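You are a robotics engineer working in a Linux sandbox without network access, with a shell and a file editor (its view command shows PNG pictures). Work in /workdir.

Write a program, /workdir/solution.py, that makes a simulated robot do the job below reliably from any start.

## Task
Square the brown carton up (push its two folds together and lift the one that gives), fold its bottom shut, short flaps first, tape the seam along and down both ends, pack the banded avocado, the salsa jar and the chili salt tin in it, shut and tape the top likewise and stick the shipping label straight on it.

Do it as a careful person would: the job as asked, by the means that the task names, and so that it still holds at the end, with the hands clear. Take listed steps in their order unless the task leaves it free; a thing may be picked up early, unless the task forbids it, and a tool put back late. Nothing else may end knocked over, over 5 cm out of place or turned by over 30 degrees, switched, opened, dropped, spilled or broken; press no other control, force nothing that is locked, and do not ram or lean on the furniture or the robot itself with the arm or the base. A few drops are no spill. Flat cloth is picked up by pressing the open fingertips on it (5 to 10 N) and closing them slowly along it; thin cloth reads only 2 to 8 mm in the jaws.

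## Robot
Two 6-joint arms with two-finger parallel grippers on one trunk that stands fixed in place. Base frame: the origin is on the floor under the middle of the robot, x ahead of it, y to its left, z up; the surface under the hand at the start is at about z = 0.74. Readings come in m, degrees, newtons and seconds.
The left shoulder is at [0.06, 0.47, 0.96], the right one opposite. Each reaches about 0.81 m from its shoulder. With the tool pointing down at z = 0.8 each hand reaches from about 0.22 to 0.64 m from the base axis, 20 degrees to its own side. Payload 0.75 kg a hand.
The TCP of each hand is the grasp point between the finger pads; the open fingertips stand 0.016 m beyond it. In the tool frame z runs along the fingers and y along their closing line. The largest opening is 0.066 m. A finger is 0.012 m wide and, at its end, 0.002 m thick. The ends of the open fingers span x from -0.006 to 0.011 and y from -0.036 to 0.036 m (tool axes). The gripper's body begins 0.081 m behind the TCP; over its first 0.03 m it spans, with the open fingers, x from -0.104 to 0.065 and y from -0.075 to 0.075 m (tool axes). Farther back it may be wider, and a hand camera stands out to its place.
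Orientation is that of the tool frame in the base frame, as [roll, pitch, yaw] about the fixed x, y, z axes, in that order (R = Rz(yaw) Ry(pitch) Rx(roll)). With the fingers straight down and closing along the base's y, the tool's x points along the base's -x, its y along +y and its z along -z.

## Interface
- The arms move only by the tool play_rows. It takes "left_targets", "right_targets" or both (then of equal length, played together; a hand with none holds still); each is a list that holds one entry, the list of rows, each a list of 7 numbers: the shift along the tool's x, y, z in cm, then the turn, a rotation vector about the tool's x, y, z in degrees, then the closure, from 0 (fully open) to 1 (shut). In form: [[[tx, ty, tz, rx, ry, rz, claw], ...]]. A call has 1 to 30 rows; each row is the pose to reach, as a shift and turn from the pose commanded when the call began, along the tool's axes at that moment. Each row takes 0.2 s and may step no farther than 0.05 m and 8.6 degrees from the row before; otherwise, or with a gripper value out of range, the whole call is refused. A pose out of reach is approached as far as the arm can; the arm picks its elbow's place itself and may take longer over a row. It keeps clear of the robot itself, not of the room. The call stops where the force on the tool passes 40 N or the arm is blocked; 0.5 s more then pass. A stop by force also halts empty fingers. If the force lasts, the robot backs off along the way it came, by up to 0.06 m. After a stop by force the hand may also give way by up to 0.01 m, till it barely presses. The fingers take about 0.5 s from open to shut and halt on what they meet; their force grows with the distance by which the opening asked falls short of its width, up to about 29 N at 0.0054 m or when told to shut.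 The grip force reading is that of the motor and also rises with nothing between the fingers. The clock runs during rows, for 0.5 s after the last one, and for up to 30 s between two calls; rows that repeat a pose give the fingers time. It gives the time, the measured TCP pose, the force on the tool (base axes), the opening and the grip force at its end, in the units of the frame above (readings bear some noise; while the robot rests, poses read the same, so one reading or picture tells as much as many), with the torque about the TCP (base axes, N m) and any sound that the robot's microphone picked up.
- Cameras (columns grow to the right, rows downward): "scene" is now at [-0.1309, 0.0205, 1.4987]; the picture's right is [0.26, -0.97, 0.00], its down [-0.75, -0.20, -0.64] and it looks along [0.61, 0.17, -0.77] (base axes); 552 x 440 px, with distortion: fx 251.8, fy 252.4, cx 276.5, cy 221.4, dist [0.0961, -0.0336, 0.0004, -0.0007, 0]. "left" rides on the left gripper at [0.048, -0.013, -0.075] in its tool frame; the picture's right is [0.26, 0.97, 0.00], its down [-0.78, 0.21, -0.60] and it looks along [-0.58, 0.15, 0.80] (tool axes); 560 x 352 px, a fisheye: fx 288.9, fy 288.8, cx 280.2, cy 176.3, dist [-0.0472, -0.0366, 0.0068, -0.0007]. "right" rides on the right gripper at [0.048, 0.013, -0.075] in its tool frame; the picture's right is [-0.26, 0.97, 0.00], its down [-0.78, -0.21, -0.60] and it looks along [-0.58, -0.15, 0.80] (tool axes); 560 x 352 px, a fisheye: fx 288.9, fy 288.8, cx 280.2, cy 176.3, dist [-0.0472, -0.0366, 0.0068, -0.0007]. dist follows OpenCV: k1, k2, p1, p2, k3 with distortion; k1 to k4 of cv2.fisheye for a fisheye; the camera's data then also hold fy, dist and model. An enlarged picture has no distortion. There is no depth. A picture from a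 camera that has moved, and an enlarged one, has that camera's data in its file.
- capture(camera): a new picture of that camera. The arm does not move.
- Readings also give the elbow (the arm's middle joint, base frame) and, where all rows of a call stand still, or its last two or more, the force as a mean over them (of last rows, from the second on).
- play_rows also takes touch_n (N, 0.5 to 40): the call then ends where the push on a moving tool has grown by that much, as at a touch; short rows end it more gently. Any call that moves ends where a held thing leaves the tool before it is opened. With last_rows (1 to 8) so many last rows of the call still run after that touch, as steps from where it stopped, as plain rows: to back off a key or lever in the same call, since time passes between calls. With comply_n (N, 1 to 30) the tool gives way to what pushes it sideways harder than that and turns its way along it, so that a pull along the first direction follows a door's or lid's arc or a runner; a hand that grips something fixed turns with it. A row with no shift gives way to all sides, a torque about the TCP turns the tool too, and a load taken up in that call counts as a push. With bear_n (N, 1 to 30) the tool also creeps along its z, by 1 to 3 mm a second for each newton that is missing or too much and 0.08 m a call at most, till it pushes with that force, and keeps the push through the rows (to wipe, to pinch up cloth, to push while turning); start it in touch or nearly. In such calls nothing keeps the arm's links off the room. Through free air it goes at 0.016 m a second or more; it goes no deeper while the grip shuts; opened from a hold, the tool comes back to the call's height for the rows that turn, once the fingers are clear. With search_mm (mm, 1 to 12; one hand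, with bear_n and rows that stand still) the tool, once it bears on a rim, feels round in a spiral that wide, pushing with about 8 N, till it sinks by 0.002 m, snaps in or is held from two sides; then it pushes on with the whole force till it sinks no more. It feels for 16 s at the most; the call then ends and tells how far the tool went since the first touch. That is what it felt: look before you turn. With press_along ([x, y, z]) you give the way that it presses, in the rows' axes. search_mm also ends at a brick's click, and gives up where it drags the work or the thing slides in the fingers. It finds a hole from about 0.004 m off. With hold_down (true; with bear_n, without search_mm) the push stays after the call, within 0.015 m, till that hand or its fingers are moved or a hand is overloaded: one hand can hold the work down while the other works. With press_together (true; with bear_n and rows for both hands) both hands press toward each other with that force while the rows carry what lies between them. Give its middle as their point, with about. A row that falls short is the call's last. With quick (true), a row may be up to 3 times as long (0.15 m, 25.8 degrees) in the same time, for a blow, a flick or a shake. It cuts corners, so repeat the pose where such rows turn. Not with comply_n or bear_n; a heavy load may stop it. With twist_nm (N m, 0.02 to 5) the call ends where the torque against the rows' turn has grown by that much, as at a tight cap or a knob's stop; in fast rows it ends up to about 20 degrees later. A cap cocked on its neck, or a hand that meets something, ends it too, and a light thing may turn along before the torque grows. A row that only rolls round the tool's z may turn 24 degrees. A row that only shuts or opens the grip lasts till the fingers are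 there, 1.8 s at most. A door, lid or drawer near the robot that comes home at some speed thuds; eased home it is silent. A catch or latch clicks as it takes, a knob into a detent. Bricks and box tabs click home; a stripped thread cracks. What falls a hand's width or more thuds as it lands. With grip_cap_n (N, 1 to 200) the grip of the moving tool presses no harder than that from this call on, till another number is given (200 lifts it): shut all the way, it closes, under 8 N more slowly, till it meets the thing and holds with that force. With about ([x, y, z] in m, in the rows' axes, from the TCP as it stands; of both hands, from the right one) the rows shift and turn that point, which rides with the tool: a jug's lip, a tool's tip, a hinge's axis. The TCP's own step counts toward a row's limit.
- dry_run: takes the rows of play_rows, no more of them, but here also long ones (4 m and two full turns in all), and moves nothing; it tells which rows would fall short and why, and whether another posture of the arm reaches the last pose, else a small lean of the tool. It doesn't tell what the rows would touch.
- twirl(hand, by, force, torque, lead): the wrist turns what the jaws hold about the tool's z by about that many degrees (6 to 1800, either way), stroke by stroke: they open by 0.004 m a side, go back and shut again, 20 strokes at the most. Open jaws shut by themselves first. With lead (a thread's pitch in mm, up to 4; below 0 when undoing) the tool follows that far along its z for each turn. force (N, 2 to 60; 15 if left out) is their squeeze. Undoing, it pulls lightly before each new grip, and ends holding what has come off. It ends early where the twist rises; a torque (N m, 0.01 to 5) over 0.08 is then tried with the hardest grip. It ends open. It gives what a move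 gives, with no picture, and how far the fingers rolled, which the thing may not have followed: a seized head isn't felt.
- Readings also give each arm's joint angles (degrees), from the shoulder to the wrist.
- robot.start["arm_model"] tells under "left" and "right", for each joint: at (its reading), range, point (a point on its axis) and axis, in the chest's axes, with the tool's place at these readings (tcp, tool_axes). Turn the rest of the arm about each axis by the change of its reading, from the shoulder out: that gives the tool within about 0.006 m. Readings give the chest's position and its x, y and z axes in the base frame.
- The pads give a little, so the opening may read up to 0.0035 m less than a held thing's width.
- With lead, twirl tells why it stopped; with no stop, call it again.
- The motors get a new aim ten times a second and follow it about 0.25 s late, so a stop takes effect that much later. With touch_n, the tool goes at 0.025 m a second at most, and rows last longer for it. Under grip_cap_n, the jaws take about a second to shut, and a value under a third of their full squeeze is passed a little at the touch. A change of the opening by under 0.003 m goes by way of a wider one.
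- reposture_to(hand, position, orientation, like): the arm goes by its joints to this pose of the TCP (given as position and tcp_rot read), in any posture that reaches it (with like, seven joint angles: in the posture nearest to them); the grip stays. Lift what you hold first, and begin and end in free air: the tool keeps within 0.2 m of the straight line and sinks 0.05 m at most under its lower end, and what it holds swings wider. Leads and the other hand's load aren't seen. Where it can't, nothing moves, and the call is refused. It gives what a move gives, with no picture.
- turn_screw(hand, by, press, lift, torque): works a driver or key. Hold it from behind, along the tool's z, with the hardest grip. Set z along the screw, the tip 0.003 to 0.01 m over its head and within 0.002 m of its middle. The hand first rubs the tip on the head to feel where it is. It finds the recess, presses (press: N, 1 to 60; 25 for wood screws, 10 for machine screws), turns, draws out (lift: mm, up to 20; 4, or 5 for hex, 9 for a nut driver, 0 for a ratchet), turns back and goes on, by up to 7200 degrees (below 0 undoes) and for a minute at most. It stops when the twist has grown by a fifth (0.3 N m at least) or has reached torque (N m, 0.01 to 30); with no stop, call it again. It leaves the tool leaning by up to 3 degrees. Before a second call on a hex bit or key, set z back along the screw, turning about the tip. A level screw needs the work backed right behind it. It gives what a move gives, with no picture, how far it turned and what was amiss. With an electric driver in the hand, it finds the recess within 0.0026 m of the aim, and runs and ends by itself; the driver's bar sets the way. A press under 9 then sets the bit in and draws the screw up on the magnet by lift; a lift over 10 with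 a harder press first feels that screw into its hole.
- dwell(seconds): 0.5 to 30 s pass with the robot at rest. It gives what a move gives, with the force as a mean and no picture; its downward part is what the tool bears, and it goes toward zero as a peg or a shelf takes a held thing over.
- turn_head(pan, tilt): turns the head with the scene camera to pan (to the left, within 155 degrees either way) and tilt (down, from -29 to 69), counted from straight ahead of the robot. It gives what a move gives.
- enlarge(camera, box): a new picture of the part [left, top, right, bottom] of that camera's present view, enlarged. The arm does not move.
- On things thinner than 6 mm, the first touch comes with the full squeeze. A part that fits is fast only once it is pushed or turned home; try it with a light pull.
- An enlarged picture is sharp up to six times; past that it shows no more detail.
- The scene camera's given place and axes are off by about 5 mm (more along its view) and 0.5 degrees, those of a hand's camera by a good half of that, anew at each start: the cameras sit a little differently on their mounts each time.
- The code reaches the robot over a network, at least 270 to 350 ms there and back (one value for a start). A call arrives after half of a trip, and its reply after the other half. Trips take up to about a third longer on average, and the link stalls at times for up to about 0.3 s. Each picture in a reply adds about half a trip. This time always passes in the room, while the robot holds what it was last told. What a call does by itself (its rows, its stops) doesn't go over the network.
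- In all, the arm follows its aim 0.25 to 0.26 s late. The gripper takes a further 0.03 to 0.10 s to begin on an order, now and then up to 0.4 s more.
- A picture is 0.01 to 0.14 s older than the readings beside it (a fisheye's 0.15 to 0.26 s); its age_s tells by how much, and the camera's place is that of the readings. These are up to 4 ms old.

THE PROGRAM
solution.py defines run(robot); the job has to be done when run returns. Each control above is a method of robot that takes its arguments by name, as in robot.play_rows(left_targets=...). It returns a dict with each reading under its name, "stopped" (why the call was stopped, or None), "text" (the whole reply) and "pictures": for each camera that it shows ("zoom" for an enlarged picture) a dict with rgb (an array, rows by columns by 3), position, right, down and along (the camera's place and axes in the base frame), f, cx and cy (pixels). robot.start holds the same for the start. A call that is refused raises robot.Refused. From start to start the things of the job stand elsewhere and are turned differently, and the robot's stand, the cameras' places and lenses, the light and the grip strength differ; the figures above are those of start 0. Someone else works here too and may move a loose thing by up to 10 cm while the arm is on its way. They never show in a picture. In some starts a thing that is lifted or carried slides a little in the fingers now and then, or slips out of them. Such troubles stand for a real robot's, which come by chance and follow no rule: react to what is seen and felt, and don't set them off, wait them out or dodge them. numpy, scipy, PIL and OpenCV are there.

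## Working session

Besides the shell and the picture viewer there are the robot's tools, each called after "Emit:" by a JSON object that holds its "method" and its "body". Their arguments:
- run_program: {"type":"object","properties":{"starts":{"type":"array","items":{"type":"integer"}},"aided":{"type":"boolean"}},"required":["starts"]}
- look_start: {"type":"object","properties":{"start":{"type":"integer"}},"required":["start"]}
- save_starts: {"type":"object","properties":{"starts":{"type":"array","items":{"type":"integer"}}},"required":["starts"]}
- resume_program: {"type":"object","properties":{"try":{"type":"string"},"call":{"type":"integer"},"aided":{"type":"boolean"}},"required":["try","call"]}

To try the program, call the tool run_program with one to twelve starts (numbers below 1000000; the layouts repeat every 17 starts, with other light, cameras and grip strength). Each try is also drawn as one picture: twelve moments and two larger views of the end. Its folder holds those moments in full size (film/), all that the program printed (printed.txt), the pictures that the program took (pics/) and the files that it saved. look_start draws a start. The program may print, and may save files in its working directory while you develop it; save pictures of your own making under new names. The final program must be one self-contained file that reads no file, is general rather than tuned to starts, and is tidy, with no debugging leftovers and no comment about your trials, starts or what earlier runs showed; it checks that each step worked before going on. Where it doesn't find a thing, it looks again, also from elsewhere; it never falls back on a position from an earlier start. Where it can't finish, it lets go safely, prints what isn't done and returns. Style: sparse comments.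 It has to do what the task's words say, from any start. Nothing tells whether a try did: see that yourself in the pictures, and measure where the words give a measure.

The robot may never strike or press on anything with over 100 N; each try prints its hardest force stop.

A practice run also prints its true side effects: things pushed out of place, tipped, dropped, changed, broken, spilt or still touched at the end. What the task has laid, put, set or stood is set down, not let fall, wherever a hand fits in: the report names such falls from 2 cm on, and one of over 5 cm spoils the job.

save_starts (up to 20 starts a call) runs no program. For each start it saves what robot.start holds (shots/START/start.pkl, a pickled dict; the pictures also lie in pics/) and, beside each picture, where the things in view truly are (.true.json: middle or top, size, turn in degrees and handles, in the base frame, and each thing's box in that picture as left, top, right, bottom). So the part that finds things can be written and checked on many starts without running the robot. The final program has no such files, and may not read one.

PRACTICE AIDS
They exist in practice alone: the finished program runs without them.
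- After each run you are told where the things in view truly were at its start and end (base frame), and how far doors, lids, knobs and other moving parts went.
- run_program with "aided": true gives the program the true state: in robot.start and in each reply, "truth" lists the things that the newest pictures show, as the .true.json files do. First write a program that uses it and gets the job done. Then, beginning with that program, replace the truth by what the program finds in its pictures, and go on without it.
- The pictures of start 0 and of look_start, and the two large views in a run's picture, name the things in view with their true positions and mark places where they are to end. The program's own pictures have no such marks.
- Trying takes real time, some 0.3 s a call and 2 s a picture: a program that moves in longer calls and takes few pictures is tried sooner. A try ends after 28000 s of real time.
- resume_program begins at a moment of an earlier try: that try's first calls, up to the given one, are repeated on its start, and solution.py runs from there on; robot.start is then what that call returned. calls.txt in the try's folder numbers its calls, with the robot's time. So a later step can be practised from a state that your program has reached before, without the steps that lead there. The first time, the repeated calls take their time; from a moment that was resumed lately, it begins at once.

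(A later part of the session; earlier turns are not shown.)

```bash
cd /workdir; ls; ls src dev; wc -l src/*; cat dev/t.py
```

```text
__pycache__
dev
dry.py
last.sh
mk.sh
pics
runs
shots
show.sh
solution.py
src
start0
tmp
dev:
aid.py
box0.py
gun0.py
lib0.py
p1.py
p2.py
p3.py
t.py

src:
10_core.py
20_camera.py
30_calib.py
40_sight.py
45_carton.py
50_scene.py
60_flaps.py
65_tape.py
70_flip.py
75_goods.py
80_label.py
dev.py
  427 src/10_core.py
   59 src/20_camera.py
  101 src/30_calib.py
  111 src/40_sight.py
  122 src/45_carton.py
   71 src/50_scene.py
   98 src/60_flaps.py
  101 src/65_tape.py
   69 src/70_flip.py
  144 src/75_goods.py
   10 src/80_label.py
   60 src/dev.py
 1373 total
def run(robot):
    rig=Rig(robot)
    for h in HANDS: rig.reposture(h,*PARK[h])
    eye=Eye(rig); calibrate(rig,eye); sc=Scene(rig,eye); sc.survey(); sc.find('flat carton',vec(.43,-.17),.22)
    for n,t in sc.things.items():
        T=tr(TN[n]); c=vec(*T['centre'])+rz(T['yaw'])[:,0]*{'avocado':-.0055,'flat carton':.07}.get(n,0)
        print(n[:4],mm((t.place-c)[:2]),'%+.0f %.2f'%(wrap(t.yaw-T['yaw']-90*(n=='label'),t.period),t.score),end=' | ',file=LOG)
    log(); shot(eye,'all',vec(.45,-.2,.76),.55); smark('cal',sc); away(rig)
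```

```bash
cd /workdir; cat src/10_core.py
```

```text
import copy
from collections import namedtuple

import cv2
import numpy as np
from scipy.optimize import least_squares
from scipy.spatial.transform import Rotation

X, Y, Z = np.eye(3)
HANDS = ('left', 'right')
TABLE = 0.74
TIP = np.array([0.0038, 0, 0.0163])
JAWS = 0.066


class Failed(Exception):
    pass


# ---------------------------------------------------------------- geometry

def vec(*v):
    return np.array(v, float)


def norm(v):
    return float(np.linalg.norm(v))


def unit(v):
    return np.asarray(v, float) / norm(v)


def turn(rotvec):
    return Rotation.from_rotvec(rotvec, degrees=True).as_matrix()


def rotvec(R):
    return Rotation.from_matrix(R).as_rotvec(degrees=True)


def rz(angle):
    return turn(Z * angle)


def cos(angle):
    return np.cos(np.radians(angle))


def sin(angle):
    return np.sin(np.radians(angle))


def heading(v):
    return float(np.degrees(np.arctan2(v[1], v[0])))


def wrap(angle, period=360):
    return (angle + period / 2) % period - period / 2


def soft(error, scale):
    """Residuals that count less and less beyond scale."""
    return error / (1 + (error / scale) ** 2) ** 0.25


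def tool(azimuth, tilt, roll=0):
    """Fingers lean by tilt from straight down toward azimuth; at roll 0 they close level."""
    return rz(azimuth) @ turn(-Y * tilt) @ np.diag([-1., 1, -1]) @ rz(roll)


def at_tip(point, R, gap=None, push=None):
    return np.asarray(point, float) - R @ TIP, R, gap, push


# ---------------------------------------------------------------- arms

SHOULDER = {'left': vec(0.06, 0.47, 0.96), 'right': vec(0.06, -0.47, 0.96)}
SENSE = {'left': vec(-1, 1, 1, -1, 1, -1), 'right': np.ones(6)}
LOW, HIGH = vec(-175, -104, 2, -175, -105, -175), vec(175, 70, 178, 175, 126, 175)
STIFFNESS, FRICTION = vec(75, 260, 260, 55, 110, 20), vec(0.05, 0.7, 0.5, 0.2, 0.2, 0.15)
UPPER_ARM, FOREARM, HAND = vec(0.05955, 0, 0.3), 0.3, 0.1996
FLANGE = turn(Y * 90)
ASIDE = vec(0, -30, 115)


def forward(hand, q):
    """TCP, tool axes and Jacobian at the joint angles q."""
    q = q * SENSE[hand]
    waist = rz(q[0])
    fore = waist @ turn(Y * (q[1] + q[2] - 90))
    rolled = fore @ turn(X * q[3])
    bent = rolled @ turn(Y * q[4])
    base = SHOULDER[hand]
    elbow = base + waist @ turn(Y * q[1]) @ UPPER_ARM
    wrist = elbow + fore[:, 0] * FOREARM
    p = wrist + bent[:, 0] * HAND
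    axes = np.array([Z, waist[:, 1], waist[:, 1], fore[:, 0], rolled[:, 1], bent[:, 0]])
    arms = p - np.array([base, base, elbow, wrist, wrist, wrist])
    return p, bent @ turn(X * q[5]) @ FLANGE, np.c_[np.cross(axes, arms), axes].T * SENSE[hand]


def inverse(hand, p, R, near=None):
    """Joint angles for a pose (the wrist posture nearest to near), or None beyond reach."""
    d = p - R[:, 2] * HAND - SHOULDER[hand]
    upper, span = norm(UPPER_ARM), norm(d)
    if not 0.05 < span < upper + FOREARM:
        return None
    crank = np.degrees(np.arctan2(UPPER_ARM[0], UPPER_ARM[2]))
    inner = np.degrees(np.arccos((upper ** 2 + FOREARM ** 2 - span ** 2) / (2 * upper * FOREARM)))
    lift = np.degrees(np.arctan2(np.hypot(d[0], d[1]), d[2])
                      - np.arccos((upper ** 2 + span ** 2 - FOREARM ** 2) / (2 * upper * span)))
    arm = [heading(d), lift - crank, 180 - inner + crank]
    M = (rz(arm[0]) @ turn(Y * (arm[1] + arm[2] - 90))).T @ R @ FLANGE.T
    a, b, c = np.degrees([np.arctan2(M[1, 0], -M[2, 0]), np.arccos(np.clip(M[0, 0], -1, 1)),
                          np.arctan2(M[0, 1], M[0, 2])])
    q = vec(*arm, a, b, c) * SENSE[hand]
    return q if near is None else min(q, flipped(q), key=lambda q: np.abs(q - near).sum())


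def flipped(q):
    return vec(*q[:3], wrap(q[3] + 180), -q[4], wrap(q[5] + 180))


def in_range(q, margin=0):
    return q is not None and (q > LOW + margin).all() and (q < HIGH - margin).all()


def between(a, b, t):
    return a[0] + t * (b[0] - a[0]), a[1] @ turn(t * rotvec(a[1].T @ b[1]))


def joint_way(hand, a, b):
    """Poses on the straight way between the joint angles a and b."""
    fine = [forward(hand, a + t * (b - a))[:2] for t in np.linspace(0, 1, 21)]
    rows = max(max(norm(q - p) / 0.034, norm(rotvec(R.T @ S)) / 6.5) for (p, R), (q, S) in zip(fine, fine[1:]))
    return [forward(hand, a + t * (b - a))[:2] for t in np.linspace(0, 1, int(20 * rows) + 2)[1:]]


def posture(hand, way, now=None):
    """The first joint angles with which the arm follows way best, and its least margin (degrees) on it."""
    poses = way[:1]
    for a, b in zip(way, way[1:]):
        n = int(max(norm(b[0] - a[0]) / 0.04, norm(rotvec(a[1].T @ b[1])) / 10)) + 1
        poses += [between(a, b, k / n) for k in range(1, n + 1)]
    plain = [inverse(hand, *pose[:2]) for pose in poses]
    if any(q is None for q in plain):
        return None, -180
    options = []
    for first in (plain[0], flipped(plain[0])):
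        qs = [first]
        for q in plain[1:]:
            qs.append(min(q, flipped(q), key=lambda q: np.abs(q - qs[-1]).sum()))
        qs = np.array(qs)
        jump = np.abs(np.diff(qs, axis=0)).max(initial=0)
        options.append((first, min((qs - LOW).min(), (HIGH - qs).min(), qs[:, 2].min() - 12, 60 - jump)))
    return max(options, key=lambda o: o[1] if now is None else min(o[1], 15) - np.abs(o[0] - now).max() / 100)


def lattice(*spans):
    """Points (m) that fill a box given by its three spans in mm."""
    ticks = [np.linspace(a, b, int(np.ceil(abs(b - a) / 16)) + 1) for a, b in spans]
    return np.stack(np.meshgrid(*ticks), -1).reshape(-1, 3) / 1000


HAND_BODY = np.vstack([lattice((-18, 18), (-76, 76), (-70, -100)), lattice((45, 65), (-23, 23), (-65, -85)),
                       lattice((-80, -55), (-21, 21), (-86, -86)), lattice((-110, -80), (-21, 21), (-92, -138)),
                       lattice((-35, 35), (-35, 35), (-110, -190))])
FINGER = np.vstack([lattice(xs, ys, (z, z)) for xs, ys, z in (
    ((-1.5, 9.1), (0.7, 0.7), 16.3), ((-6.5, 11.4), (2, 7.5), 2), ((-11.6, 13.6), (3, 14), -12),
    ((-19, 20), (4, 18), -30), ((-26, 26), (5, 22), -48))])


def hand_points(p, R, gap=None):
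    finger = FINGER + Y * (JAWS if gap is None else gap) / 2
    return p + np.vstack([HAND_BODY, finger, finger * vec(1, -1, 1)]) @ R.T


def stretch(hand, p, R):
    return norm(p - R[:, 2] * HAND - SHOULDER[hand])


def within_reach(hand, p, R, most=0.585):
    while stretch(hand, p, R) > most:
        p = p + unit((SHOULDER[hand] - p + R[:, 2] * HAND) * vec(1, 1, 0)) * 0.005
    return p, R


def box_distance(excess):
    return np.linalg.norm(np.maximum(excess, 0), axis=-1) + np.minimum(excess.max(-1), 0)


class Block:
    """A box whose upright edges may be rounded."""

    def __init__(self, centre, axes, size, rounding=0):
        self.centre, self.axes, self.half, self.rounding = centre, axes, np.asarray(size) / 2, rounding

    def distance(self, points):
        d = np.abs((points - self.centre) @ self.axes) - self.half
        return box_distance(np.stack([box_distance(d[..., :2] + self.rounding) - self.rounding, d[..., 2]], -1))


def sag_torque(hand, q):
    """Joint torques of that part of the arm's weight which its motors leave uncompensated."""
    p, R, J = forward(hand, q)
    waist, wrist = rz(q[0] * SENSE[hand][0]), p - R[:, 2] * HAND
    elbow = SHOULDER[hand] + waist @ turn(Y * q[1]) @ UPPER_ARM
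    pivots = np.array([SHOULDER[hand]] * 2 + [elbow] + [wrist] * 3)
    masses = ((0.46, 0.6 * elbow + 0.4 * SHOULDER[hand], 2), (0.42, 0.62 * wrist + 0.38 * elbow, 3),
              (0.48, wrist + R[:, 2] * 0.11, 6))
    return sum(9.81 * m * (np.cross(c - pivots, Z) * J[3:].T).sum(1) * (np.arange(6) < n) for m, c, n in masses)


class Arm:
    """Where an arm is wanted (goal, jaws, push) and what its soft joints have to be told for that."""

    def __init__(self, hand):
        self.hand, self.offset, self.drag, self.trim = hand, np.zeros(6), np.zeros(6), np.zeros(6)
        self.push, self.load, self.lever = np.zeros(3), (0, np.zeros(3)), TIP
        self.held = np.zeros((0, 3))
        self.goal = self.command = self.jaws = self.q = self.aim = None

    def told(self, q, push):
        p, R, J = forward(self.hand, q)
        weight = Z * 9.81 * self.load[0]
        wrench = np.r_[push + weight, np.cross(R @ self.lever, push) + np.cross(R @ self.load[1], weight)]
        aim = q + np.degrees((J.T @ wrench + sag_torque(self.hand, q)) / STIFFNESS) + self.trim
        if self.aim is not None:
            self.drag = np.clip(self.drag + 12 * (aim - self.aim), -FRICTION, FRICTION)
        self.q, self.aim = q, aim
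        return aim + self.drag - self.offset


class Rig:
    """The two arms in true coordinates."""

    def __init__(self, robot):
        self.robot, self.reply, self.ceiling = robot, robot.start, 0.84
        self.arms = {h: Arm(h) for h in HANDS}
        for h, arm in self.arms.items():
            self.adopt(h)
            arm.jaws = self.gap(h)

    def call(self, name, **args):
        reply = getattr(self.robot, name)(**args)
        if 'left_position' in reply:
            self.reply = reply
        return reply

    def reading(self, hand):
        R = Rotation.from_euler('xyz', self.reply[hand + '_tcp_rot'], degrees=True).as_matrix()
        return np.array(self.reply[hand + '_position']), R

    def joints(self, hand):
        coarse = np.delete(np.array(self.reply[hand + '_joint angles'], float), 2)
        p, R, J = forward(hand, coarse)
        seen_p, seen_R = self.reading(hand)
        error = np.r_[seen_p - p, np.radians(rotvec(seen_R @ R.T)) * 0.05]
        J = J * vec(1, 1, 1, 0.05, 0.05, 0.05)[:, None]
        return coarse + np.degrees(np.linalg.solve(J.T @ J + 1e-2 * np.eye(6), J.T @ error))

    def pose(self, hand):
        return forward(hand, self.joints(hand) + self.arms[hand].offset)[:2]

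    def tip(self, hand):
        p, R = self.pose(hand)
        return p + R @ TIP

    def goal(self, hand):
        return self.arms[hand].goal

    def force(self, hand):
        return np.array(self.reply[hand + '_contact_force'])

    def gap(self, hand):
        return self.reply[hand + '_finger_gap']

    def holds(self, hand, width, tolerance=0.009):
        return abs(self.gap(hand) - width) < tolerance

    def adopt(self, hand):
        """After a stop the robot holds the measured pose as its command."""
        arm = self.arms[hand]
        arm.command, arm.goal, arm.push = self.reading(hand), self.pose(hand), np.zeros(3)
        arm.q, arm.aim, arm.drag = self.joints(hand) + arm.offset, None, np.zeros(6)

    def reposture(self, hand, p, R, like=None):
        arm, q = self.arms[hand], inverse(hand, p, R, like)
        if not in_range(q):
            raise Failed(f'the {hand} hand cannot reach {np.round(p, 2)}')
        arm.trim, arm.push = np.zeros(6), np.zeros(3)
        q = arm.told(q, arm.push)
        arm.command, arm.goal = forward(hand, q)[:2], (np.array(p, float), R)
        angles = Rotation.from_matrix(arm.command[1]).as_euler('xyz', degrees=True)
        if self.call('reposture_to', hand=hand, position=arm.command[0].tolist(), orientation=angles.tolist(),
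                     like=np.insert(q, 2, 0).tolist())['stopped']:
            self.adopt(hand)
            raise Failed(f'the {hand} arm was stopped on its way')

    def lowest(self, hand, p, R):
        return np.vstack([hand_points(p, R), p + self.arms[hand].held @ R.T])[:, 2].min()

    def raised(self, hand, p, R):
        """The pose lifted until the hand is over everything on the table, and drawn in where that is out of reach."""
        return within_reach(hand, p + Z * max(0, self.ceiling + 0.015 - self.lowest(hand, p, R)), R, 0.596)

    def swing(self, hand, q):
        """Goes to the joint angles q, by way of the arm's own side if the hand would dip or the wrist flips."""
        arm, stops = self.arms[hand], [q]
        if arm.q[4] * q[4] < 0 or min(self.lowest(hand, *pose) for pose in joint_way(hand, arm.q, q)) < self.ceiling:
            stops = [np.r_[ASIDE, arm.q[3:]], np.r_[ASIDE, q[3:]], q]
        arm.trim = np.zeros(6)
        for stop in stops:
            if arm.q[4] * stop[4] < 0:
                straight = arm.q + (stop - arm.q) * arm.q[4] / (arm.q[4] - stop[4])
                before, after = (np.r_[straight[:4], 15 * np.sign(a[4]), straight[5]] for a in (arm.q, stop))
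                self.follow(hand, before)
                self.reposture(hand, *forward(hand, after)[:2], after)
            self.follow(hand, stop)

    def follow(self, hand, q):
        arm = self.arms[hand]
        self.play({hand: [(*pose, arm.jaws, np.zeros(3)) for pose in joint_way(hand, arm.q, q)]})
        if np.abs(self.joints(hand) + arm.offset - q).max() > 12:
            self.reposture(hand, *forward(hand, q)[:2], q)

    def rise(self, hand):
        self.move(**{hand: self.raised(hand, *self.goal(hand))})

    def enter(self, hand, way):
        """Goes over everything to the first pose of way, in the posture that suits the rest of it."""
        q, margin = posture(hand, [self.raised(hand, *way[0][:2])] + way, self.arms[hand].q)
        if margin < 0:
            raise Failed(f'the {hand} hand cannot work at {np.round(way[0][0], 2)}')
        self.rise(hand)
        self.swing(hand, q)
        self.move(**{hand: way[0]})

    def park(self, *hands):
        for hand in hands:
            self.rise(hand)
            self.swing(hand, np.r_[ASIDE, 0, 85, 0])

    def commands(self, rows):
        """What the arms are told for rows, split up where a step would be too long."""
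        told = {h: [] for h in rows}
        for row in zip(*rows.values()):
            before = {h: self.arms[h].command for h in rows}
            for h, (p, R, jaws, push) in zip(rows, row):
                arm = self.arms[h]
                arm.goal, arm.jaws, arm.push = (p, R), jaws, push
                arm.command = forward(h, arm.told(inverse(h, p, R, arm.q), push))[:2]
            n = 1 + int(max(max(norm(self.arms[h].command[0] - p) / 0.048, norm(rotvec(R.T @ self.arms[h].command[1])) / 8.3)
                            for h, (p, R) in before.items()))
            for h, arm in ((h, self.arms[h]) for h in rows):
                told[h] += [(*between(before[h], arm.command, k / n), arm.jaws) for k in range(1, n + 1)]
        return told

    def play(self, rows, **options):
        """Plays rows of (TCP, axes, jaw gap, push) per hand; tells whether all of them ran."""
        for h in rows:
            for p, R, *_ in rows[h]:
                if inverse(h, p, R) is None:
                    raise Failed(f'the {h} hand cannot reach {np.round(p, 2)}')
        start = {h: self.arms[h].command for h in rows}
        told = self.commands(rows)
        for first in range(0, len(next(iter(told.values()))), 30):
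            args = {}
            for h in rows:
                p0, R0 = told[h][first - 1][:2] if first else start[h]
                args[h + '_targets'] = [[[*(R0.T @ (p - p0) * 100).tolist(), *rotvec(R0.T @ R).tolist(),
                                          float(np.clip(1 - jaws / JAWS, 0, 1))]
                                         for p, R, jaws in told[h][first:first + 30]]]
            reply = self.call('play_rows', **args, **options)
            if reply['stopped'] or 'out of reach' in reply['text'] or 'now the measured' in reply['text']:
                for h in rows:
                    self.adopt(h)
                return False
        return True

    def move(self, step=0.025, swing=6, rows=1, **args):
        """Straight moves through waypoints (TCP, axes, gap, push) per hand; None keeps the first three."""
        ways = {h: args.pop(h) for h in HANDS if h in args}
        ways = {h: w if isinstance(w, list) else [w] for h, w in ways.items()}
        now = {h: (*self.goal(h), self.arms[h].jaws, self.arms[h].push) for h in ways}
        path = {h: [] for h in ways}
        for k in range(max(map(len, ways.values()))):
            then, n = {}, rows
            for h, way in ways.items():
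                given = (*(way[k] if k < len(way) else ()), None, None, None, None)
                then[h] = [old if new is None else new for old, new in zip((*now[h][:3], np.zeros(3)), given)]
                n = max(n, np.ceil(norm(then[h][0] - now[h][0]) / step), np.ceil(norm(then[h][3] - now[h][3]) / 5),
                        np.ceil(norm(rotvec(now[h][1].T @ then[h][1])) / swing))
            for h in ways:
                (p0, R0, g0, f0), (p1, R1, g1, f1) = now[h], then[h]
                for t in np.arange(1, n + 1) / n:
                    path[h].append((p0 + t * (p1 - p0), R0 @ turn(t * rotvec(R0.T @ R1)),
                                    g0 + t * (g1 - g0), f0 + t * (f1 - f0)))
            now = then
        return self.play(path, **args)

    def shift(self, hand, by, push=None, **options):
        return self.move(**{hand: (self.goal(hand)[0] + by, None, None, push)}, **options)

    def settle(self, *hands, tolerance=0.0015):
        """Trims the commands until hands that are in free air stand at their goals."""
        for _ in range(3):
            off = [h for h in hands if norm(self.goal(h)[0] - self.pose(h)[0]) > tolerance]
            for h in off:
                arm = self.arms[h]
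                arm.trim += 0.8 * (arm.q - self.joints(h) - arm.offset)
            if not off or not self.move(**{h: () for h in off}):
                break

    def lag(self, hand):
        return self.goal(hand)[0] - self.pose(hand)[0]

    def feel(self, hand, way, force, most, step=0.005, lag=0.003):
        """Steps along way until the hand lags behind, then rests there with that force."""
        free = self.lag(hand) @ way
        for _ in range(int(most / step)):
            if not self.shift(hand, way * step, step=0.003) or self.lag(hand) @ way > free + lag:
                p = self.goal(hand)[0] - way * (self.lag(hand) @ way)
                self.move(**{hand: (p, None, None, way * force)})
                return True
        return False
```

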